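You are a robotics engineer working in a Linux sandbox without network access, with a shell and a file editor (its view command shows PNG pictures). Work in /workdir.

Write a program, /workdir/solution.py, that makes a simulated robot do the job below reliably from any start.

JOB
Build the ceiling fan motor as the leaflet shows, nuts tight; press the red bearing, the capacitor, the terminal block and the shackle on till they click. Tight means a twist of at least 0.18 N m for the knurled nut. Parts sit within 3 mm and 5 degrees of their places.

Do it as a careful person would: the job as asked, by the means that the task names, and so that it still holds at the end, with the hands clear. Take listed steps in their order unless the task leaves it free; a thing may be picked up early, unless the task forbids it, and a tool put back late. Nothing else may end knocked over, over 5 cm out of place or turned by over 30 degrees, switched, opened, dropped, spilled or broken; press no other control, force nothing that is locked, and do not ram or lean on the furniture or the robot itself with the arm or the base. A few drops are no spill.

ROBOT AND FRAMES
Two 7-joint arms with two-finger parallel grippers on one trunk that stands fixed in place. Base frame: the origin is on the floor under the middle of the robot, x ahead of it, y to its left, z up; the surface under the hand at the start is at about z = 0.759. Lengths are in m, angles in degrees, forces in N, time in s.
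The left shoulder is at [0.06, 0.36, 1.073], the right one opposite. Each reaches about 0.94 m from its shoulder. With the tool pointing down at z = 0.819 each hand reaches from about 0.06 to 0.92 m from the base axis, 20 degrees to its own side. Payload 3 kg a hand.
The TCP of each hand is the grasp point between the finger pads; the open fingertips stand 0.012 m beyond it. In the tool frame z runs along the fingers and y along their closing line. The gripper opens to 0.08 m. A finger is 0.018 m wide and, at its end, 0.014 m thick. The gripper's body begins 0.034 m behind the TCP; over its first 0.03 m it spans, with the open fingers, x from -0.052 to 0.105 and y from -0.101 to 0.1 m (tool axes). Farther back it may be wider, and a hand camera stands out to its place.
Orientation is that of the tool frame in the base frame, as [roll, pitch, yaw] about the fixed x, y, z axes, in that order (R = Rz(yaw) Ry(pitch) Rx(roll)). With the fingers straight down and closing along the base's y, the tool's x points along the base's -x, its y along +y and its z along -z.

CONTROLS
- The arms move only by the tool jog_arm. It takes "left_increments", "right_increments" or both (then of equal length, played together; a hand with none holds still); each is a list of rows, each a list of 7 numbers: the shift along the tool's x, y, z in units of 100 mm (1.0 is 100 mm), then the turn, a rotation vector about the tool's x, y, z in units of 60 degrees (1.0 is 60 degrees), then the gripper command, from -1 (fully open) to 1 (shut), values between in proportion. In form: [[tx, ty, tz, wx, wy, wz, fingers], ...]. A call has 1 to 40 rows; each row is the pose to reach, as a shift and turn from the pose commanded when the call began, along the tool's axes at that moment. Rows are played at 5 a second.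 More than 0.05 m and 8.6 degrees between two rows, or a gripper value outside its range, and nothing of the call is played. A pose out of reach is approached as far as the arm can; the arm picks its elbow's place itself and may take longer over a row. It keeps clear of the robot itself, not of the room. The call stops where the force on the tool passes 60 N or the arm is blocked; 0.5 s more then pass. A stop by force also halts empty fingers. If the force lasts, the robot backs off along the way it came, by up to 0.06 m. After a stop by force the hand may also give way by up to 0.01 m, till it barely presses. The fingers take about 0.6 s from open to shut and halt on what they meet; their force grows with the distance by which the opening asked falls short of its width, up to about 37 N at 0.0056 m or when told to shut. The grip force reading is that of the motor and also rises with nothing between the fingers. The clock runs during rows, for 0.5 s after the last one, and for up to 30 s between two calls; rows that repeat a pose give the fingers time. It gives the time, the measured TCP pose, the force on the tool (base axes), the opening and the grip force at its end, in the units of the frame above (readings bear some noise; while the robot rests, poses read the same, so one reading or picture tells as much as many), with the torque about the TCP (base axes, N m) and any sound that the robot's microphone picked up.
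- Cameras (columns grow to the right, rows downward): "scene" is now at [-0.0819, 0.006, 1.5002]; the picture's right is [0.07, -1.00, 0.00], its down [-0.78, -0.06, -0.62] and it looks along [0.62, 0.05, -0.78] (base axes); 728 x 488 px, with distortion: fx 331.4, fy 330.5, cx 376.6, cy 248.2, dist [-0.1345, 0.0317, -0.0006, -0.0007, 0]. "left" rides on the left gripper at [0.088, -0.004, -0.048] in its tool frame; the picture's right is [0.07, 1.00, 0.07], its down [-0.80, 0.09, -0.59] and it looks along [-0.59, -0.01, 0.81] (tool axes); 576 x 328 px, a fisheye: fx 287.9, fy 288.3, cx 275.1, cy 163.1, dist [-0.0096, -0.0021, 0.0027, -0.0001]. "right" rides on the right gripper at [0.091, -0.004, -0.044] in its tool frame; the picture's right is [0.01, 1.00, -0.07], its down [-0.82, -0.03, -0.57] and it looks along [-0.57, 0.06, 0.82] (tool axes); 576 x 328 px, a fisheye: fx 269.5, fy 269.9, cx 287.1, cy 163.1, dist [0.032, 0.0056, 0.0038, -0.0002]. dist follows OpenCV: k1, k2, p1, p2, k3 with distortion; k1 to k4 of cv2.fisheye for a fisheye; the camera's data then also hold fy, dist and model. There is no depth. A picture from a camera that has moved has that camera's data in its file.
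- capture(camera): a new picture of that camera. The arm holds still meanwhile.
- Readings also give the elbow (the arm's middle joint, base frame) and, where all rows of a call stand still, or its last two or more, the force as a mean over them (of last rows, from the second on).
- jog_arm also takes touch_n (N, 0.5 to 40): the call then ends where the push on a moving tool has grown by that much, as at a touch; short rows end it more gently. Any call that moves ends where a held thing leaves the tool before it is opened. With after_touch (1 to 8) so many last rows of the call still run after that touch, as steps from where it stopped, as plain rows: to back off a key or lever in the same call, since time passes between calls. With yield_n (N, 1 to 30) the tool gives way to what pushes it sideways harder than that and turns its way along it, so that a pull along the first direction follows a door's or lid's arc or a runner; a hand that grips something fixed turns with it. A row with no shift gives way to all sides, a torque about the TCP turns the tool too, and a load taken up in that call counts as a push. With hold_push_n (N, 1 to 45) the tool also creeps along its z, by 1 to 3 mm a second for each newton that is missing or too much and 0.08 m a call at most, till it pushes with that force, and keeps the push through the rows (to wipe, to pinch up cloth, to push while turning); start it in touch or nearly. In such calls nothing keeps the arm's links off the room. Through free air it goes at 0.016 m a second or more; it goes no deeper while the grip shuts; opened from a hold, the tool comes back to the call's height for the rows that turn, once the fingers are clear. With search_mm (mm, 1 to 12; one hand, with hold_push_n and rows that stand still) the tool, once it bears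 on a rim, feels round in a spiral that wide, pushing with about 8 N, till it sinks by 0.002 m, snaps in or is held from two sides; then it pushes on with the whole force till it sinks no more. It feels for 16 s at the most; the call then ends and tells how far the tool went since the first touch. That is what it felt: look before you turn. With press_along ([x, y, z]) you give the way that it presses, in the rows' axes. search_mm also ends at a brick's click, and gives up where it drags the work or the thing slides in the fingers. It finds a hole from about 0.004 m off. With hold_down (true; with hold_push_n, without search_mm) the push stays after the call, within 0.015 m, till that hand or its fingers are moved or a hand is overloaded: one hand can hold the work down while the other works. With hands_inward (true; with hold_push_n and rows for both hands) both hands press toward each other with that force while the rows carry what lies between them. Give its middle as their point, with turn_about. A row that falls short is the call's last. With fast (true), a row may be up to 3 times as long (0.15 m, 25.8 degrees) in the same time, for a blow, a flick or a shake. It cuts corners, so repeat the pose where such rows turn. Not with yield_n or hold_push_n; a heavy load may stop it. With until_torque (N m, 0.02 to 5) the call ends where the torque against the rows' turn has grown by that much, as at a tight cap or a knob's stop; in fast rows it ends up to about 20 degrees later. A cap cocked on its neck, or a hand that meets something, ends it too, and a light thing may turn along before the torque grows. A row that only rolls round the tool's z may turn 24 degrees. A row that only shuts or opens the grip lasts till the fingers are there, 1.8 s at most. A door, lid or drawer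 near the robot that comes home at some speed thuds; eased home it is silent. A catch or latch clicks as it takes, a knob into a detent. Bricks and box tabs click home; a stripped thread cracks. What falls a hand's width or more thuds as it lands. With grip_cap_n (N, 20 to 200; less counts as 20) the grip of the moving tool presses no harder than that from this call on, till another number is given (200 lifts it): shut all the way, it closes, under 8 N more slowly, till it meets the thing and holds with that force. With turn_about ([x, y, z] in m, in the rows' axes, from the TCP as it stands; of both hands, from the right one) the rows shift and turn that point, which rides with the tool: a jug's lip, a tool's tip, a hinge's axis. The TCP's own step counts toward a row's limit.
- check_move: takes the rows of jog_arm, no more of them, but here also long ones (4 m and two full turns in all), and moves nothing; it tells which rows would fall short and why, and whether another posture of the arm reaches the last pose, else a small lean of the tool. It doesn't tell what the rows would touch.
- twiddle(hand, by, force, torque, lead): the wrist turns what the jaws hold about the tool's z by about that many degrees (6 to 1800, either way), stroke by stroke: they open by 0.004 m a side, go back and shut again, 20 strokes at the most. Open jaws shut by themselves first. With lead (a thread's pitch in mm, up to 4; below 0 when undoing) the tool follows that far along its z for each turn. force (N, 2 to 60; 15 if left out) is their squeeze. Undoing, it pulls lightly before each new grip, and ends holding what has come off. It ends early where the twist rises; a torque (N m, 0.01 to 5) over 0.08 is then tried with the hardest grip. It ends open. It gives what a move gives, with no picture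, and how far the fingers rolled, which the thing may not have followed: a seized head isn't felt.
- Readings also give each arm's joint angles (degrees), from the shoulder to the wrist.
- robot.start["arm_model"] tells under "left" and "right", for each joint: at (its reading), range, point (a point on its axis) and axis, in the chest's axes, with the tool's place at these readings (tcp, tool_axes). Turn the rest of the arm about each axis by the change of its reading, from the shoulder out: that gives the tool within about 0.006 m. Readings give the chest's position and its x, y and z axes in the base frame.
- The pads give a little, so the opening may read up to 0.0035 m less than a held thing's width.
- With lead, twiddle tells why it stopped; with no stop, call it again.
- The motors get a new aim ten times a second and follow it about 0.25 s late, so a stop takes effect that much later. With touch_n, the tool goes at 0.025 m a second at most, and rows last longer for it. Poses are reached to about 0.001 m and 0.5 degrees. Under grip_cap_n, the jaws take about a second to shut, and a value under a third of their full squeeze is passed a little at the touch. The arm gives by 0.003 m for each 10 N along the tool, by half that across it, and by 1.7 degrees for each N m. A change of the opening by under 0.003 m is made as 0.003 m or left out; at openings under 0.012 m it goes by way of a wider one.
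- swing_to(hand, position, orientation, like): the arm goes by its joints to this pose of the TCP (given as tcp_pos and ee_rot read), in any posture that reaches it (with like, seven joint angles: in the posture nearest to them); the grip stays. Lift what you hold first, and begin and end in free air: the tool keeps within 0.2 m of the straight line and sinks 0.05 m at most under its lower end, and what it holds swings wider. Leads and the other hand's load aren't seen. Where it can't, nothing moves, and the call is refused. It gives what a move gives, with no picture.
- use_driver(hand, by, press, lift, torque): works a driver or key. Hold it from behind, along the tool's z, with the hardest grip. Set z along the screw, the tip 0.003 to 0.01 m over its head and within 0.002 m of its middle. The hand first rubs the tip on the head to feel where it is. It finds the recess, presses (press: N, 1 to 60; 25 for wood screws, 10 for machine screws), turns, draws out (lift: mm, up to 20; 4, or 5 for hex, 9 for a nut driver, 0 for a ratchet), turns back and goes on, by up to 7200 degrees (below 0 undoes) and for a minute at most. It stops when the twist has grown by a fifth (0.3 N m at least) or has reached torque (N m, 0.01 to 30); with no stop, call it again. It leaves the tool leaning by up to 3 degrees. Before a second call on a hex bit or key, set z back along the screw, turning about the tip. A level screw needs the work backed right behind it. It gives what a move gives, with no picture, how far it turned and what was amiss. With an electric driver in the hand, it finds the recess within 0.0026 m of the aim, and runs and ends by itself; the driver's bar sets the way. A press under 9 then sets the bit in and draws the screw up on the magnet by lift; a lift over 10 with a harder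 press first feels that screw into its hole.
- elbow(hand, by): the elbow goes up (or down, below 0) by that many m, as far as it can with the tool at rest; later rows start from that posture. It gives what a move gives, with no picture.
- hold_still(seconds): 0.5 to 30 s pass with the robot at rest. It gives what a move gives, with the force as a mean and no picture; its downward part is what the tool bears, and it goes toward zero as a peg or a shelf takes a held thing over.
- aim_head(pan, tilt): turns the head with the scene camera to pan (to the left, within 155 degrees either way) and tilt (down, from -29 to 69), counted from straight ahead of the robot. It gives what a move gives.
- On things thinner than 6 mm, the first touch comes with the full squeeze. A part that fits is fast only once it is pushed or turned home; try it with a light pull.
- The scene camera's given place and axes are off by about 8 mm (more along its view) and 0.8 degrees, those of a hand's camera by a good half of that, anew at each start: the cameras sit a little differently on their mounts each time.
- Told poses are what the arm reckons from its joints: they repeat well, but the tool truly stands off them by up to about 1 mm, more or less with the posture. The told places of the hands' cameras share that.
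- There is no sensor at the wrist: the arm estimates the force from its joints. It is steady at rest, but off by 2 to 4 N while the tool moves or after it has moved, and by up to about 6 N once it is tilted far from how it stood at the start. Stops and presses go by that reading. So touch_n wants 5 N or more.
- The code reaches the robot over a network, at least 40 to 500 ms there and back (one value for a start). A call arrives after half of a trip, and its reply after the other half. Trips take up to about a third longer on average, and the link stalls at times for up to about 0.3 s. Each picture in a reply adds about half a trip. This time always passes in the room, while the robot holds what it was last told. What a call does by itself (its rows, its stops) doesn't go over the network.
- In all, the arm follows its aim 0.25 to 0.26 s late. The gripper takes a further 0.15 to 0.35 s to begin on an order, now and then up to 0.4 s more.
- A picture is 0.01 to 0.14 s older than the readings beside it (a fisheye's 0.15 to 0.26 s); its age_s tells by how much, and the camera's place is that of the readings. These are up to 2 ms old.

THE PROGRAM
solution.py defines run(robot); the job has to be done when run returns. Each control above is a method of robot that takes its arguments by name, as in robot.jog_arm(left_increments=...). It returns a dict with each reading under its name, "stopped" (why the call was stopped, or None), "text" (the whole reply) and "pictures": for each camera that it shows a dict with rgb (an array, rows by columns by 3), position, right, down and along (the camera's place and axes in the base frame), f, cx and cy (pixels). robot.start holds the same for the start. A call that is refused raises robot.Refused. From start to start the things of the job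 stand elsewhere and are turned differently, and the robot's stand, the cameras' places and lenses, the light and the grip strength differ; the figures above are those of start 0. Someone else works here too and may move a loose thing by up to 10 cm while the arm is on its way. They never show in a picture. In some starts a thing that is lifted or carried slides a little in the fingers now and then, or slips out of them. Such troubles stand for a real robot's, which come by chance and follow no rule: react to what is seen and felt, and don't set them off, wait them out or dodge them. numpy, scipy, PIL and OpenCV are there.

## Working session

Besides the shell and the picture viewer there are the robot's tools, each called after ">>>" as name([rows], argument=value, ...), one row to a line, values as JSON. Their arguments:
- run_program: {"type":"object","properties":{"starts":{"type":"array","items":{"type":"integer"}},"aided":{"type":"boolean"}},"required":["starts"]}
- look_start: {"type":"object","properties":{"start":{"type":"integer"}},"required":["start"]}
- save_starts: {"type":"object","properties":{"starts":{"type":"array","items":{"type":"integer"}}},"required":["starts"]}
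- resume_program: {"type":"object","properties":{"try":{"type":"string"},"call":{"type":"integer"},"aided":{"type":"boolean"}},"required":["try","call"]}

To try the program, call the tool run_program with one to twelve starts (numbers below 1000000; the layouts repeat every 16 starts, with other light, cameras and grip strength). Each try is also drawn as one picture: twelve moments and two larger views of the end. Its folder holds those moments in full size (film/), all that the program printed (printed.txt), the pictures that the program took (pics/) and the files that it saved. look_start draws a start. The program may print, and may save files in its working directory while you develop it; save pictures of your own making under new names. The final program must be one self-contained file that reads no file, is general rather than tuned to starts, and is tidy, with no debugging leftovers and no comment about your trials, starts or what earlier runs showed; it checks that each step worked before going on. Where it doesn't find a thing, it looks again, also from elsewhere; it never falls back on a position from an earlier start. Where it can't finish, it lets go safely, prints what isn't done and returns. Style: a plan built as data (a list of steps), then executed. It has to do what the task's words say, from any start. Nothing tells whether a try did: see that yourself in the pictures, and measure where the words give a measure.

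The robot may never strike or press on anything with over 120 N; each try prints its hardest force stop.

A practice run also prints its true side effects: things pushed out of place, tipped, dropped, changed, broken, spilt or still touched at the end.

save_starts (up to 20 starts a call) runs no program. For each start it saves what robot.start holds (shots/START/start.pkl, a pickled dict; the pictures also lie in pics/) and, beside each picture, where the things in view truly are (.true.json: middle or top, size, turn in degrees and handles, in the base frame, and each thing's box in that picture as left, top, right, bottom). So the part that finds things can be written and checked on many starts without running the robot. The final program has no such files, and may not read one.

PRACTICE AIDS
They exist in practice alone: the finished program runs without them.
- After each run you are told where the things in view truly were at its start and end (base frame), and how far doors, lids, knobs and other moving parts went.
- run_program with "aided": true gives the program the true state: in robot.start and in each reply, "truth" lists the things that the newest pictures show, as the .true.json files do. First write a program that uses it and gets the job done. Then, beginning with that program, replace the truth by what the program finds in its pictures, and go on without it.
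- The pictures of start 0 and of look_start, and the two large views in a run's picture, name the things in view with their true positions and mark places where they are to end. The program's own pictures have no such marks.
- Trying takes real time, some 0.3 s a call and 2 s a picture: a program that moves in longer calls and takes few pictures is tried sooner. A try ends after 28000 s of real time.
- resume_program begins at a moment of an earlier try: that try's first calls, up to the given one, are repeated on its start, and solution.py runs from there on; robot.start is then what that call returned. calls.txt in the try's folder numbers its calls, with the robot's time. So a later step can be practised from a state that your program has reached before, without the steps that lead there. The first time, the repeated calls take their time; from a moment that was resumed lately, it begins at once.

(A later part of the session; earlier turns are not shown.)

>>> run_program(starts=[41,45,43,46,47,48,49,50,51,52,53,54], aided=true)

```text
start 41: the program ran to its end; ended at 2017 s after 1277 calls; force stops 0; side effects: none; picture: runs/043_start41/film.png
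truly, at the start (base frame, m): rotor ring middle [0.598, -0.232, 0.785], turned -96.0 degrees; rewound stator middle [0.584, -0.403, 0.837], turned -96.0 degrees; brass spacer middle [0.472, -0.283, 0.783], turned -96.0 degrees; blue sealed bearing middle [0.478, -0.228, 0.782], turned -96.0 degrees; upper motor cover middle [0.56, 0.339, 0.797], turned -144.0 degrees; red fibre washer middle [0.626, 0.172, 0.787], turned 141.0 degrees; red fibre washer middle [0.614, 0.126, 0.787], turned 145.0 degrees; red fibre washer middle [0.576, 0.178, 0.787], turned -177.0 degrees; red fibre washer middle [0.572, 0.133, 0.787], turned -179.0 degrees; black nylon collar middle [0.449, -0.461, 0.784], turned 114.0 degrees; capacitor carrier middle [0.406, -0.216, 0.796], turned -96.0 degrees; red sealed bearing middle [0.484, -0.168, 0.782], turned -96.0 degrees; knurled nut middle [0.519, 0.196, 0.789], turned -10.0 degrees; knurled nut middle [0.502, 0.143, 0.789], turned -22.0 degrees; knurled nut middle [0.424, 0.225, 0.789], turned 74.0 degrees; knurled nut middle [0.379, 0.049, 0.78], turned 178.0 degrees
truly, at the end (base frame, m): rewound stator middle [0.505, -0.007, 0.856], turned -102.0 degrees; upper motor cover middle [0.505, -0.007, 0.84], turned -97.0 degrees; red fibre washer middle [0.561, -0.08, 0.828], turned 108.0 degrees; red fibre washer middle [0.578, 0.049, 0.828], turned 155.0 degrees; red fibre washer middle [0.448, 0.065, 0.828], turned 144.0 degrees; red fibre washer middle [0.432, -0.064, 0.828], turned -135.0 degrees; black nylon collar middle [0.505, -0.007, 0.866], turned 105.0 degrees; capacitor carrier middle [0.505, -0.007, 0.883], turned -95.0 degrees; knurled nut middle [0.432, -0.064, 0.846], turned -13.0 degrees; knurled nut middle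 [0.577, 0.049, 0.846], turned -16.0 degrees; knurled nut middle [0.545, 0.358, 0.79], turned -162.0 degrees; knurled nut middle [0.448, 0.065, 0.846], turned 175.0 degrees; can capacitor middle [0.502, -0.042, 0.902], turned -102.0 degrees; terminal block middle [0.508, 0.031, 0.887], turned -94.0 degrees; hanging shackle middle [0.505, -0.007, 0.923], turned 83.0 degrees; wound stator middle [0.776, 0.334, 0.909], turned 125.0 degrees
The motor is built.
| maxF 40 pics 269 cpu 280 ['OTE GAVE UP put on nut 1']

start 45: the program ran to its end; ended at 346 s after 248 calls; force stops 0; side effects: none; picture: runs/043_start45/film.png
truly, at the start (base frame, m): rotor ring middle [0.564, -0.187, 0.78], turned -87.0 degrees; rewound stator middle [0.576, -0.358, 0.832], turned -87.0 degrees; brass spacer middle [0.447, -0.256, 0.778], turned -87.0 degrees; blue sealed bearing middle [0.445, -0.201, 0.777], turned -87.0 degrees; upper motor cover middle [0.4, 0.368, 0.791], turned -82.0 degrees; red fibre washer middle [0.509, 0.232, 0.78], turned 179.0 degrees; red fibre washer middle [0.511, 0.189, 0.78], turned -19.0 degrees; red fibre washer middle [0.464, 0.229, 0.78], turned -8.0 degrees; red fibre washer middle [0.457, 0.187, 0.78], turned -29.0 degrees; black nylon collar middle [0.47, -0.433, 0.779], turned -144.0 degrees; capacitor carrier middle [0.372, -0.2, 0.791], turned -87.0 degrees; red sealed bearing middle [0.442, -0.141, 0.777], turned -87.0 degrees; knurled nut middle [0.392, 0.222, 0.783], turned -108.0 degrees; knurled nut middle [0.298, 0.102, 0.775], turned 172.0 degrees; knurled nut middle [0.314, 0.234, 0.783], turned -177.0 degrees; knurled nut middle [0.305, 0.02, 0.775], turned 102.0 degrees
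truly, at the end (base frame, m): rotor ring middle [0.564, -0.187, 0.78], turned -87.0 degrees; rewound stator middle [0.576, -0.358, 0.832], turned -87.0 degrees; brass spacer middle [0.447, -0.256, 0.778], turned -87.0 degrees; blue sealed bearing middle [0.445, -0.201, 0.777], turned -87.0 degrees; upper motor cover middle [0.4, 0.368, 0.791], turned -82.0 degrees; red fibre washer middle [0.509, 0.232, 0.78], turned 179.0 degrees; red fibre washer middle [0.511, 0.189, 0.78], turned -19.0 degrees; red fibre washer middle [0.464, 0.229, 0.78], turned -8.0 degrees; red fibre washer middle [0.457, 0.187, 0.78], turned -29.0 degrees; black nylon collar middle [0.47, -0.433, 0.779], turned -144.0 degrees; capacitor carrier middle [0.372, -0.2, 0.791], turned -87.0 degrees; red sealed bearing middle [0.453, -0.136, 0.777], turned 88.0 degrees; knurled nut middle [0.392, 0.222, 0.783], turned -108.0 degrees; knurled nut middle [0.298, 0.102, 0.775], turned 172.0 degrees; knurled nut middle [0.314, 0.234, 0.783], turned -177.0 degrees; knurled nut middle [0.305, 0.02, 0.775], turned 102.0 degrees
Not done: press in the red bearing; lay in the rot
| maxF 9 pics 53 cpu 77 ['OTE GAVE UP press in the ']

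start 43: the program ran to its end; ended at 2037 s after 1286 calls; force stops 0; side effects: none; picture: runs/043_start43/film.png
truly, at the start (base frame, m): rotor ring middle [0.691, -0.207, 0.778], turned -95.0 degrees; rewound stator middle [0.677, -0.378, 0.83], turned -95.0 degrees; brass spacer middle [0.565, -0.258, 0.776], turned -95.0 degrees; blue sealed bearing middle [0.571, -0.204, 0.775], turned -95.0 degrees; upper motor cover middle [0.597, 0.475, 0.79], turned -72.0 degrees; red fibre washer middle [0.688, 0.219, 0.78], turned -44.0 degrees; red fibre washer middle [0.688, 0.167, 0.78], turned -28.0 degrees; red fibre washer middle [0.644, 0.222, 0.78], turned -178.0 degrees; red fibre washer middle [0.642, 0.178, 0.78], turned 11.0 degrees; black nylon collar middle [0.458, -0.405, 0.777], turned 136.0 degrees; capacitor carrier middle [0.498, -0.192, 0.789], turned -95.0 degrees; red sealed bearing middle [0.576, -0.144, 0.775], turned -95.0 degrees; knurled nut middle [0.481, 0.259, 0.782], turned -24.0 degrees; knurled nut middle [0.566, 0.164, 0.782], turned -170.0 degrees; knurled nut middle [0.496, 0.18, 0.782], turned 81.0 degrees; knurled nut middle [0.471, 0.097, 0.773], turned -103.0 degrees
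truly, at the end (base frame, m): rewound stator middle [0.597, 0.015, 0.849], turned -96.0 degrees; upper motor cover middle [0.597, 0.015, 0.833], turned -95.0 degrees; red fibre washer middle [0.538, 0.086, 0.821], turned -83.0 degrees; red fibre washer middle [0.655, -0.056, 0.821], turned -88.0 degrees; red fibre washer middle [0.526, -0.044, 0.821], turned -126.0 degrees; red fibre washer middle [0.667, 0.073, 0.821], turned 13.0 degrees; black nylon collar middle [0.597, 0.015, 0.859], turned 140.0 degrees; capacitor carrier middle [0.597, 0.015, 0.876], turned -94.0 degrees; knurled nut middle [0.655, -0.056, 0.839], turned -28.0 degrees; knurled nut middle [0.526, -0.044, 0.839], turned -164.0 degrees; knurled nut middle [0.538, 0.085, 0.839], turned 86.0 degrees; knurled nut middle [0.668, 0.073, 0.839], turned -123.0 degrees; can capacitor middle [0.594, -0.02, 0.894], turned 31.0 degrees; terminal block middle [0.6, 0.053, 0.88], turned 86.0 degrees; hanging shackle middle [0.597, 0.015, 0.916], turned 85.0 degrees; wound stator middle [0.865, 0.36, 0.902], turned 126.0 degrees
The motor is built.
| maxF 29 pics 238 cpu 196 ['OTE GAVE UP put on washer']

start 46: the program ran to its end; ended at 506 s after 359 calls; force stops 0; side effects: none; picture: runs/043_start46/film.png
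truly, at the start (base frame, m): rotor ring middle [0.637, -0.184, 0.782], turned -84.0 degrees; rewound stator middle [0.658, -0.354, 0.834], turned -84.0 degrees; brass spacer middle [0.524, -0.26, 0.779], turned -84.0 degrees; blue sealed bearing middle [0.518, -0.205, 0.779], turned -84.0 degrees; upper motor cover middle [0.438, 0.441, 0.792], turned -23.0 degrees; red fibre washer middle [0.577, 0.22, 0.782], turned 2.0 degrees; red fibre washer middle [0.585, 0.174, 0.782], turned -173.0 degrees; red fibre washer middle [0.534, 0.219, 0.782], turned 15.0 degrees; red fibre washer middle [0.532, 0.164, 0.782], turned -149.0 degrees; black nylon collar middle [0.555, -0.415, 0.781], turned 31.0 degrees; capacitor carrier middle [0.445, -0.208, 0.792], turned -84.0 degrees; red sealed bearing middle [0.512, -0.145, 0.779], turned -84.0 degrees; knurled nut middle [0.378, 0.151, 0.785], turned 174.0 degrees; knurled nut middle [0.448, 0.134, 0.785], turned -38.0 degrees; knurled nut middle [0.365, 0.011, 0.776], turned -175.0 degrees; knurled nut middle [0.499, 0.197, 0.785], turned -118.0 degrees
truly, at the end (base frame, m): rotor ring middle [0.637, -0.184, 0.782], turned -84.0 degrees; rewound stator middle [0.658, -0.354, 0.834], turned -84.0 degrees; brass spacer middle [0.524, -0.26, 0.779], turned -84.0 degrees; blue sealed bearing middle [0.518, -0.205, 0.779], turned -84.0 degrees; upper motor cover middle [0.438, 0.441, 0.792], turned -23.0 degrees; red fibre washer middle [0.577, 0.22, 0.782], turned 2.0 degrees; red fibre washer middle [0.585, 0.174, 0.782], turned -173.0 degrees; red fibre washer middle [0.534, 0.219, 0.782], turned 15.0 degrees; red fibre washer middle [0.532, 0.164, 0.782], turned -149.0 degrees; black nylon collar middle [0.555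, -0.415, 0.781], turned 31.0 degrees; capacitor carrier middle [0.445, -0.208, 0.792], turned -84.0 degrees; red sealed bearing middle [0.51, -0.028, 0.805], turned -83.0 degrees; knurled nut middle [0.378, 0.151, 0.785], turned 174.0 degrees; knurled nut middle [0.448, 0.134, 0.785], turned -38.0 degrees; knurled nut middle [0.365, 0.011, 0.776], turned -175.0 degrees; knurled nut middle [0.499, 0.197, 0.785], turned -118.0 degrees
Not done: press in the red bearing; lay in the rot
| maxF 8 pics 101 cpu 133 ['OTE GAVE UP press in the ']

start 47: the program ran to its end; ended at 2137 s after 1303 calls; force stops 0; side effects: none; picture: runs/043_start47/film.png
truly, at the start (base frame, m): rotor ring middle [0.617, -0.188, 0.78], turned -83.0 degrees; rewound stator middle [0.641, -0.358, 0.832], turned -83.0 degrees; brass spacer middle [0.506, -0.265, 0.778], turned -83.0 degrees; blue sealed bearing middle [0.499, -0.211, 0.777], turned -83.0 degrees; upper motor cover middle [0.382, 0.423, 0.791], turned -65.0 degrees; red fibre washer middle [0.524, 0.234, 0.78], turned 34.0 degrees; red fibre washer middle [0.528, 0.19, 0.78], turned -153.0 degrees; red fibre washer middle [0.485, 0.231, 0.78], turned -174.0 degrees; red fibre washer middle [0.49, 0.186, 0.78], turned -174.0 degrees; black nylon collar middle [0.425, -0.452, 0.779], turned -29.0 degrees; capacitor carrier middle [0.426, -0.214, 0.791], turned -83.0 degrees; red sealed bearing middle [0.492, -0.151, 0.777], turned -83.0 degrees; knurled nut middle [0.437, 0.219, 0.783], turned 174.0 degrees; knurled nut middle [0.431, 0.158, 0.783], turned 71.0 degrees; knurled nut middle [0.384, 0.207, 0.783], turned 119.0 degrees; knurled nut middle [0.324, 0.206, 0.775], turned -81.0 degrees
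truly, at the end (base frame, m): 
The motor is built.
| maxF 37 pics 313 cpu 376 ['OTE GAVE UP put on washer', 'OTE GAVE UP put on nut 1', 'NOTE GAVE UP press on the']

start 48: the program ran to its end; ended at 2460 s after 1453 calls; force stops 0; side effects: none; picture: runs/043_start48/film.png
truly, at the start (base frame, m): rotor ring middle [0.569, -0.259, 0.776], turned -96.0 degrees; rewound stator middle [0.555, -0.429, 0.828], turned -96.0 degrees; brass spacer middle [0.443, -0.31, 0.773], turned -96.0 degrees; blue sealed bearing middle [0.449, -0.255, 0.773], turned -96.0 degrees; upper motor cover middle [0.51, 0.423, 0.787], turned -36.0 degrees; red fibre washer middle [0.567, 0.161, 0.777], turned 171.0 degrees; red fibre washer middle [0.557, 0.118, 0.777], turned -160.0 degrees; red fibre washer middle [0.52, 0.168, 0.777], turned 171.0 degrees; red fibre washer middle [0.51, 0.12, 0.777], turned -15.0 degrees; black nylon collar middle [0.357, -0.503, 0.771], turned -64.0 degrees; capacitor carrier middle [0.377, -0.243, 0.786], turned -96.0 degrees; red sealed bearing middle [0.455, -0.195, 0.773], turned -96.0 degrees; knurled nut middle [0.409, 0.229, 0.779], turned 176.0 degrees; knurled nut middle [0.355, 0.126, 0.779], turned 67.0 degrees; knurled nut middle [0.367, 0.192, 0.779], turned -47.0 degrees; knurled nut middle [0.368, 0.151, 0.779], turned -144.0 degrees
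truly, at the end (base frame, m): upper motor cover middle [0.475, -0.036, 0.831], turned -6.0 degrees; red fibre washer middle [0.404, -0.095, 0.819], turned -149.0 degrees; red fibre washer middle [0.546, 0.022, 0.819], turned -163.0 degrees; red fibre washer middle [0.534, -0.108, 0.819], turned 111.0 degrees; red fibre washer middle [0.439, 0.048, 0.819], turned 102.0 degrees; capacitor carrier middle [0.475, -0.036, 0.874], turned -96.0 degrees; knurled nut middle [0.533, -0.107, 0.837], turned 174.0 degrees; knurled nut middle [0.511, 0.051, 0.83], turned -3.0 degrees; knurled nut middle [0.416, 0.035, 0.837], turned -58.0 degrees; knurled nut middle [0.404, -0.095, 0.837], turned -144.0 degrees; can capacitor middle [0.472, -0.072, 0.892], turned 32.0 degrees; terminal block middle [0.514, -0.052, 0.839], turned 170.0 degrees; hanging shackle middle [0.475, -0.036, 0.914], turned 85.0 degrees; wound stator middle [0.744, 0.308, 0.9], turned 126.0 degrees; motor parts board middle [0.486, -0.334, 0.773], turned -96.0 degrees; left start button middle [0.684, 0.478, 0.769], slid to -0.0 (shut 0.0, open 0.004)
truly, parts that move: left start button slides from 0 (shut) to 4 (open) mm: -0 at the start, -0 to -0 on the way, -0 at the end
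The motor is built.
| maxF 39 pics 321 cpu 296 ['OTE GAVE UP put on nut 3', 'NOTE GAVE UP press on the']

start 49: the program ran to its end; ended at 2055 s after 1283 calls; force stops 0; side effects: none; picture: runs/043_start49/film.png
truly, at the start (base frame, m): rotor ring middle [0.698, -0.165, 0.777], turned -92.0 degrees; rewound stator middle [0.696, -0.336, 0.829], turned -92.0 degrees; brass spacer middle [0.577, -0.224, 0.774], turned -92.0 degrees; blue sealed bearing middle [0.578, -0.169, 0.774], turned -92.0 degrees; upper motor cover middle [0.59, 0.433, 0.788], turned -87.0 degrees; red fibre washer middle [0.681, 0.268, 0.779], turned -178.0 degrees; red fibre washer middle [0.688, 0.225, 0.779], turned -171.0 degrees; red fibre washer middle [0.637, 0.265, 0.779], turned -178.0 degrees; red fibre washer middle [0.635, 0.223, 0.779], turned -22.0 degrees; black nylon collar middle [0.469, -0.348, 0.776], turned -173.0 degrees; capacitor carrier middle [0.505, -0.162, 0.787], turned -92.0 degrees; red sealed bearing middle [0.58, -0.109, 0.774], turned -92.0 degrees; knurled nut middle [0.456, 0.184, 0.771], turned -115.0 degrees; knurled nut middle [0.584, 0.214, 0.781], turned 22.0 degrees; knurled nut middle [0.583, 0.273, 0.781], turned -131.0 degrees; knurled nut middle [0.518, 0.203, 0.781], turned 24.0 degrees
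truly, at the end (base frame, m): rewound stator middle [0.59, 0.05, 0.847], turned -91.0 degrees; upper motor cover middle [0.59, 0.05, 0.832], turned -91.0 degrees; red fibre washer middle [0.685, 0.199, 0.77], turned -170.0 degrees; red fibre washer middle [0.527, 0.117, 0.82], turned -38.0 degrees; red fibre washer middle [0.523, -0.013, 0.82], turned -137.0 degrees; capacitor carrier middle [0.589, 0.05, 0.875], turned -93.0 degrees; knurled nut middle [0.527, 0.117, 0.838], turned -115.0 degrees; knurled nut middle [0.657, 0.113, 0.838], turned 21.0 degrees; knurled nut middle [0.523, -0.013, 0.838], turned -132.0 degrees; knurled nut middle [0.653, -0.017, 0.838], turned 22.0 degrees; can capacitor middle [0.647, -0.438, 0.773], turned -89.0 degrees; terminal block middle [0.674, 0.047, 0.831], turned 170.0 degrees; hanging shackle middle [0.53, -0.357, 0.781], turned 38.0 degrees; wound stator middle [0.836, 0.412, 0.901], turned 130.0 degrees; motor parts board middle [0.621, -0.246, 0.774], turned -92.0 degrees; left start button middle [0.764, 0.577, 0.77], slid to -0.0 (shut 0.0, open 0.004)
truly, parts that move: left start button slides from 0 (shut) to 4 (open) mm: -0 at the start, -0 to -0 on the way, -0 at the end
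Not done: press on the capacitor; set the carrier 
| maxF 50 pics 286 cpu 377 ['OTE GAVE UP put on washer', 'OTE GAVE UP put on washer', 'NOTE GAVE UP press on the', 'NOTE GAVE UP press on the']

start 50: the program ran to its end; ended at 355 s after 257 calls; force stops 0; side effects: none; picture: runs/043_start50/film.png
truly, at the start (base frame, m): rotor ring middle [0.644, -0.185, 0.776], turned -86.0 degrees; rewound stator middle [0.658, -0.355, 0.828], turned -86.0 degrees; brass spacer middle [0.528, -0.255, 0.773], turned -86.0 degrees; blue sealed bearing middle [0.524, -0.2, 0.773], turned -86.0 degrees; upper motor cover middle [0.479, 0.397, 0.787], turned 138.0 degrees; red fibre washer middle [0.579, 0.251, 0.777], turned 27.0 degrees; red fibre washer middle [0.59, 0.204, 0.777], turned 157.0 degrees; red fibre washer middle [0.535, 0.247, 0.777], turned -175.0 degrees; red fibre washer middle [0.539, 0.202, 0.777], turned -175.0 degrees; black nylon collar middle [0.446, -0.352, 0.775], turned -88.0 degrees; capacitor carrier middle [0.451, -0.2, 0.786], turned -86.0 degrees; red sealed bearing middle [0.521, -0.14, 0.773], turned -86.0 degrees; knurled nut middle [0.475, 0.215, 0.779], turned 100.0 degrees; knurled nut middle [0.377, 0.045, 0.77], turned -76.0 degrees; knurled nut middle [0.413, 0.23, 0.779], turned -124.0 degrees; knurled nut middle [0.394, 0.178, 0.779], turned 98.0 degrees
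truly, at the end (base frame, m): rotor ring middle [0.644, -0.185, 0.776], turned -86.0 degrees; rewound stator middle [0.658, -0.355, 0.828], turned -86.0 degrees; brass spacer middle [0.528, -0.255, 0.773], turned -86.0 degrees; blue sealed bearing middle [0.524, -0.2, 0.773], turned -86.0 degrees; upper motor cover middle [0.479, 0.397, 0.787], turned 138.0 degrees; red fibre washer middle [0.579, 0.251, 0.777], turned 27.0 degrees; red fibre washer middle [0.59, 0.204, 0.777], turned 157.0 degrees; red fibre washer middle [0.535, 0.247, 0.777], turned -175.0 degrees; red fibre washer middle [0.539, 0.202, 0.777], turned -175.0 degrees; black nylon collar middle [0.446, -0.352, 0.775], turned -88.0 degrees; capacitor carrier middle [0.451, -0.2, 0.786], turned -86.0 degrees; red sealed bearing middle [0.526, -0.06, 0.815], turned -88.0 degrees; knurled nut middle [0.475, 0.215, 0.779], turned 100.0 degrees; knurled nut middle [0.377, 0.045, 0.77], turned -76.0 degrees; knurled nut middle [0.413, 0.23, 0.779], turned -124.0 degrees; knurled nut middle [0.394, 0.178, 0.779], turned 98.0 degrees
Not done: press in the red bearing; lay in the rot
| maxF 10 pics 53 cpu 84 ['OTE GAVE UP press in the ']

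start 51: the program ran to its end; ended at 2686 s after 1432 calls; force stops 0; side effects: none; picture: runs/043_start51/film.png
truly, at the start (base frame, m): rotor ring middle [0.589, -0.202, 0.769], turned -87.0 degrees; rewound stator middle [0.601, -0.373, 0.821], turned -87.0 degrees; brass spacer middle [0.472, -0.272, 0.767], turned -87.0 degrees; blue sealed bearing middle [0.469, -0.217, 0.766], turned -87.0 degrees; upper motor cover middle [0.425, 0.361, 0.781], turned 157.0 degrees; red fibre washer middle [0.54, 0.214, 0.771], turned 180.0 degrees; red fibre washer middle [0.542, 0.168, 0.771], turned 177.0 degrees; red fibre washer middle [0.489, 0.216, 0.771], turned -9.0 degrees; red fibre washer middle [0.491, 0.167, 0.771], turned 180.0 degrees; black nylon collar middle [0.348, -0.41, 0.764], turned 162.0 degrees; capacitor carrier middle [0.396, -0.216, 0.78], turned -87.0 degrees; red sealed bearing middle [0.466, -0.157, 0.766], turned -87.0 degrees; knurled nut middle [0.416, 0.196, 0.773], turned -62.0 degrees; knurled nut middle [0.319, 0.11, 0.764], turned -59.0 degrees; knurled nut middle [0.319, 0.204, 0.773], turned -155.0 degrees; knurled nut middle [0.356, 0.143, 0.773], turned 31.0 degrees
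truly, at the end (base frame, m): rewound stator middle [0.463, 0.004, 0.84], turned -92.0 degrees; upper motor cover middle [0.463, 0.003, 0.824], turned -177.0 degrees; red fibre washer middle [0.402, -0.065, 0.812], turned -137.0 degrees; red fibre washer middle [0.524, 0.072, 0.812], turned 158.0 degrees; red fibre washer middle [0.532, -0.058, 0.812], turned -53.0 degrees; red fibre washer middle [0.394, 0.065, 0.812], turned 143.0 degrees; black nylon collar middle [0.463, 0.004, 0.85], turned 172.0 degrees; capacitor carrier middle [0.463, 0.004, 0.867], turned -85.0 degrees; knurled nut middle [0.531, -0.058, 0.83], turned -64.0 degrees; knurled nut middle [0.524, 0.072, 0.83], turned -59.0 degrees; knurled nut middle [0.394, 0.064, 0.83], turned -160.0 degrees; knurled nut middle [0.401, -0.066, 0.83], turned 30.0 degrees; can capacitor middle [0.466, -0.032, 0.885], turned -86.0 degrees; terminal block middle [0.459, 0.042, 0.871], turned 95.0 degrees; hanging shackle middle [0.463, 0.004, 0.907], turned -86.0 degrees; wound stator middle [0.675, 0.385, 0.894], turned 135.0 degrees
The motor is built.
| maxF 30 pics 328 cpu 387 []

start 52: the program ran to its end; ended at 2227 s after 1525 calls; force stops 0; side effects: none; picture: runs/043_start52/film.png
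truly, at the start (base frame, m): rotor ring middle [0.59, -0.154, 0.776], turned -91.0 degrees; rewound stator middle [0.59, -0.325, 0.828], turned -91.0 degrees; brass spacer middle [0.469, -0.214, 0.773], turned -91.0 degrees; blue sealed bearing middle [0.47, -0.159, 0.773], turned -91.0 degrees; upper motor cover middle [0.469, 0.43, 0.787], turned 66.0 degrees; red fibre washer middle [0.568, 0.255, 0.778], turned 179.0 degrees; red fibre washer middle [0.567, 0.206, 0.778], turned 179.0 degrees; red fibre washer middle [0.521, 0.259, 0.778], turned 167.0 degrees; red fibre washer middle [0.524, 0.204, 0.778], turned -15.0 degrees; black nylon collar middle [0.426, -0.297, 0.775], turned -26.0 degrees; capacitor carrier middle [0.397, -0.153, 0.786], turned -91.0 degrees; red sealed bearing middle [0.471, -0.099, 0.773], turned -91.0 degrees; knurled nut middle [0.444, 0.259, 0.78], turned -102.0 degrees; knurled nut middle [0.471, 0.19, 0.78], turned 110.0 degrees; knurled nut middle [0.348, 0.129, 0.77], turned -99.0 degrees; knurled nut middle [0.402, 0.243, 0.78], turned 107.0 degrees
truly, at the end (base frame, m): rewound stator middle [0.48, 0.061, 0.846], turned -91.0 degrees; upper motor cover middle [0.48, 0.06, 0.83], turned 89.0 degrees; red fibre washer middle [0.546, 0.201, 0.774], turned -43.0 degrees; red fibre washer middle [0.414, -0.004, 0.818], turned 16.0 degrees; red fibre washer middle [0.544, -0.005, 0.818], turned 108.0 degrees; red fibre washer middle [0.538, 0.165, 0.769], turned -15.0 degrees; black nylon collar middle [0.48, 0.061, 0.856], turned -25.0 degrees; capacitor carrier middle [0.48, 0.061, 0.874], turned -90.0 degrees; knurled nut middle [0.414, -0.004, 0.837], turned -103.0 degrees; knurled nut middle [0.479, 0.178, 0.779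], turned 97.0 degrees; knurled nut middle [0.544, -0.006, 0.837], turned -89.0 degrees; knurled nut middle [0.546, 0.124, 0.837], turned 105.0 degrees; can capacitor middle [0.48, 0.024, 0.89], turned 56.0 degrees; terminal block middle [0.543, -0.052, 0.771], turned 87.0 degrees; hanging shackle middle [0.48, 0.061, 0.914], turned -91.0 degrees; wound stator middle [0.722, 0.425, 0.9], turned 130.0 degrees
The motor is built.
| maxF 39 pics 355 cpu 342 ['OTE GAVE UP put on washer', 'OTE GAVE UP put on washer', 'NOTE GAVE UP put on nut 2', 'NOTE GAVE UP press on the']

start 53: the program ran to its end; ended at 2269 s after 1464 calls; force stops 0; side effects: cf washer2 on the floor; picture: runs/043_start53/film.png
truly, at the start (base frame, m): rotor ring middle [0.674, -0.283, 0.768], turned -90.0 degrees; rewound stator middle [0.676, -0.454, 0.82], turned -90.0 degrees; brass spacer middle [0.554, -0.345, 0.765], turned -90.0 degrees; blue sealed bearing middle [0.554, -0.29, 0.765], turned -90.0 degrees; upper motor cover middle [0.547, 0.272, 0.778], turned 56.0 degrees; red fibre washer middle [0.657, 0.14, 0.768], turned -166.0 degrees; red fibre washer middle [0.657, 0.094, 0.768], turned -166.0 degrees; red fibre washer middle [0.604, 0.136, 0.768], turned -173.0 degrees; red fibre washer middle [0.615, 0.093, 0.768], turned -3.0 degrees; black nylon collar middle [0.498, -0.508, 0.767], turned -103.0 degrees; capacitor carrier middle [0.481, -0.285, 0.778], turned -90.0 degrees; red sealed bearing middle [0.554, -0.23, 0.765], turned -90.0 degrees; knurled nut middle [0.538, 0.129, 0.771], turned -110.0 degrees; knurled nut middle [0.431, 0.051, 0.762], turned 91.0 degrees; knurled nut middle [0.425, 0.13, 0.762], turned 76.0 degrees; knurled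 nut middle [0.427, -0.033, 0.762], turned 93.0 degrees
truly, at the end (base frame, m): rewound stator middle [0.559, -0.07, 0.838], turned -91.0 degrees; upper motor cover middle [0.56, -0.07, 0.823], turned 0.0 degrees; red fibre washer middle [0.624, -0.136, 0.811], turned -34.0 degrees; red fibre washer middle [0.625, -0.005, 0.811], turned -155.0 degrees; red fibre washer middle [0.501, 0.194, 0.76], turned 17.0 degrees; capacitor carrier middle [0.56, -0.07, 0.867], turned -89.0 degrees; knurled nut middle [0.591, 0.016, 0.82], turned -91.0 degrees; knurled nut middle [0.624, -0.005, 0.829], turned 90.0 degrees; knurled nut middle [0.494, -0.005, 0.829], turned 74.0 degrees; knurled nut middle [0.494, -0.136, 0.829], turned 53.0 degrees; can capacitor middle [0.56, -0.106, 0.884], turned -108.0 degrees; terminal block middle [0.559, -0.032, 0.871], turned -88.0 degrees; hanging shackle middle [0.56, -0.07, 0.906], turned 90.0 degrees; wound stator middle [0.796, 0.298, 0.892], turned 131.0 degrees; motor parts board middle [0.599, -0.366, 0.765], turned -90.0 degrees; left start button middle [0.719, 0.461, 0.761], slid to -0.0 (shut 0.0, open 0.004)
truly, parts that move: left start button slides from 0 (shut) to 4 (open) mm: -0 at the start, -0 to -0 on the way, -0 at the end
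The motor is built.
| maxF 38 pics 323 cpu 338 ['OTE GAVE UP put on washer', 'OTE GAVE UP put on washer', 'OTE GAVE UP put on nut 1']

start 54: the program ran to its end; ended at 1811 s after 1143 calls; force stops 0; side effects: none; picture: runs/043_start54/film.png
truly, at the start (base frame, m): rotor ring middle [0.56, -0.182, 0.774], turned -85.0 degrees; rewound stator middle [0.579, -0.352, 0.826], turned -85.0 degrees; brass spacer middle [0.447, -0.256, 0.772], turned -85.0 degrees; blue sealed bearing middle [0.442, -0.202, 0.771], turned -85.0 degrees; upper motor cover middle [0.343, 0.379, 0.785], turned 120.0 degrees; red fibre washer middle [0.484, 0.224, 0.775], turned 166.0 degrees; red fibre washer middle [0.49, 0.178, 0.775], turned -13.0 degrees; red fibre washer middle [0.444, 0.218, 0.775], turned -175.0 degrees; red fibre washer middle [0.45, 0.171, 0.775], turned 17.0 degrees; black nylon collar middle [0.327, -0.316, 0.771], turned 7.0 degrees; capacitor carrier middle [0.368, -0.204, 0.785], turned -85.0 degrees; red sealed bearing middle [0.436, -0.142, 0.771], turned -85.0 degrees; knurled nut middle [0.27, 0.22, 0.769], turned 117.0 degrees; knurled nut middle [0.368, 0.239, 0.778], turned 91.0 degrees; knurled nut middle [0.288, 0.026, 0.769], turned 180.0 degrees; knurled nut middle [0.312, 0.171, 0.778], turned -163.0 degrees
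truly, at the end (base frame, m): rewound stator middle [0.426, 0.018, 0.845], turned -83.0 degrees; upper motor cover middle [0.427, 0.018, 0.829], turned 96.0 degrees; red fibre washer middle [0.497, -0.04, 0.817], turned 104.0 degrees; red fibre washer middle [0.484, 0.089, 0.817], turned -24.0 degrees; red fibre washer middle [0.355, 0.076, 0.817], turned 137.0 degrees; red fibre washer middle [0.368, -0.053, 0.817], turned -131.0 degrees; black nylon collar middle [0.426, 0.019, 0.855], turned 12.0 degrees; capacitor carrier middle [0.426, 0.019, 0.872], turned -84.0 degrees; knurled nut middle [0.484, 0.089, 0.835], turned 119.0 degrees; knurled nut middle [0.497, -0.04, 0.835], turned 91.0 degrees; knurled nut middle [0.368, -0.053, 0.835], turned 148.0 degrees; knurled nut middle [0.355, 0.076, 0.835], turned -165.0 degrees; can capacitor middle [0.43, -0.017, 0.89], turned 24.0 degrees; terminal block middle [0.422, 0.056, 0.875], turned 97.0 degrees; hanging shackle middle [0.426, 0.018, 0.912], turned -84.0 degrees; wound stator middle [0.624, 0.407, 0.898], turned 137.0 degrees
The motor is built.
| maxF 41 pics 229 cpu 209 []
```

```bash
cd /workdir; ls; ls src; wc -l src/*; ls -d tries/043* 2>/dev/null | head -20; cat cs.sh sec.sh lg.sh d.sh build.sh
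```

```text
all.py
build.sh
cal0.py
cs.sh
d.sh
dat.py
data
dims.py
e1.py
e2.py
e3.py
e4.py
ed.py
exp
f.sh
final.py
final_041.py
geo.py
items.pkl
lg.sh
lib.py
lp.py
mc.sh
meas0.py
mont.py
pics
prep.py
pv.py
runs
sec.sh
shots
solution.py
src
src_041
start0
t1.py
t10.py
t11.py
t12.py
t13.py
t14.py
t2.py
t20.py
t21.py
t22.py
t23.py
t24.py
t25.py
t26.py
t27.py
t3.py
t30.py
t31.py
t32.py
t33.py
t34.py
t35.py
t36.py
t37.py
t4.py
t40.py
t41.py
t42.py
t43.py
t44.py
t45.py
t46.py
t47.py
t48.py
t49.py
t5.py
t50.py
t51.py
t52.py
t53.py
t54.py
t55.py
t56.py
t57.py
t58.py
t59.py
t6.py
t60.py
t7.py
t8.py
t9.py
v
v0.pkl
v1.pkl
w.sh
wb.py
x.sh
zoom.py
a_head.py
b_model.py
b_parts.py
base0.py
c_picture.py
d_vision.py
d_wide.py
dev.py
e_arm.py
f_bench.py
g_grasp.py
h_shop.py
i_hold.py
j_steps.py
m_plan.py
survey.py
   118 src/a_head.py
   219 src/b_model.py
    61 src/b_parts.py
    26 src/base0.py
   184 src/c_picture.py
   100 src/d_vision.py
   121 src/d_wide.py
    82 src/dev.py
   206 src/e_arm.py
   262 src/f_bench.py
   187 src/g_grasp.py
   231 src/h_shop.py
   129 src/i_hold.py
   326 src/j_steps.py
    64 src/m_plan.py
    33 src/survey.py
  2349 total
# cs.sh run step starts...: one line per start of what happened in that step
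r=$1; n=$2; shift; shift
for s in "$@"; do echo -n "$s: "; awk "/==== done $((n-1)) /{f=1;next} /==== done $n /{f=0} f" /workdir/runs/${r}_start$s/log.txt | awk '$4=="at"{printf "L%s,%s,%s ", $5,$6,$7} $4=="press"{printf "%.0f@%.0f ", $5,$6} $4=="inspect"{printf "I%s(z%s t%.0f y%.0f ", $5,$9,$11,$13} $4=="TROUBLE"{printf "!! "} $4=="plan"{printf "P "} $4=="~"{printf "%s ",substr($6,1,4)} $4=="SLID"{printf "slid "}' | cut -c1-${W:-400}; echo; done | grep .
# sec.sh run fromstep [lines]: compact log after a step
W=${W:-150} sh /workdir/lg.sh $1 | awk "/==== done $2 /{f=1;next} f" | grep -vE "hover|looks| at \(|in hand|guide |  *motor 0" | sed 's/ q \[\[.*//; s/TRUE d/T/; s/terminal //; s/ change.*//' | awk '{k=$4; if(k=="lower"||k=="press"){n++; if(n>3){last=$0; next}} else {if(n>3) print "  ..." n " " last; n=0} print}' | head -${3:-40}
# lg.sh [run] : compact log
r=${1:-$(ls runs | tail -1)}; grep -v "  stopped stopped in row.*changed by as much" /workdir/runs/$r/log.txt | sed 's/  */ /g' | cut -c1-${W:-170}
# usage: d.sh [stop] [run n]   (dev build; with run n prints the call to resume from)
cd /workdir; ./build.sh; cp lib.py solution.py
echo "CONF['stop']=${1:-None}" >> solution.py
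if [ -n "$2" ]; then echo "CONF['resume']=('$2',$3)" >> solution.py
t=$(grep "==== done $3 " runs/$2/log.txt | awk '{print $1}'); e=$(tail -1 runs/$2/log.txt | awk '{print $1}'); c=$(tail -1 runs/$2/calls.txt | awk '{print $1}')
grep -q " END " runs/$2/log.txt && t=$((t+c-e))
echo "CONF['call']=$t" >> solution.py; echo resume at $t; fi
cd /workdir; cat src/a_head.py src/b_model.py src/b_parts.py src/c_picture.py src/d_*.py src/e_arm.py src/[f-m]_*.py > all.py; cat all.py src/dev.py > lib.py; grep -v '# DEV' all.py > final.py
```

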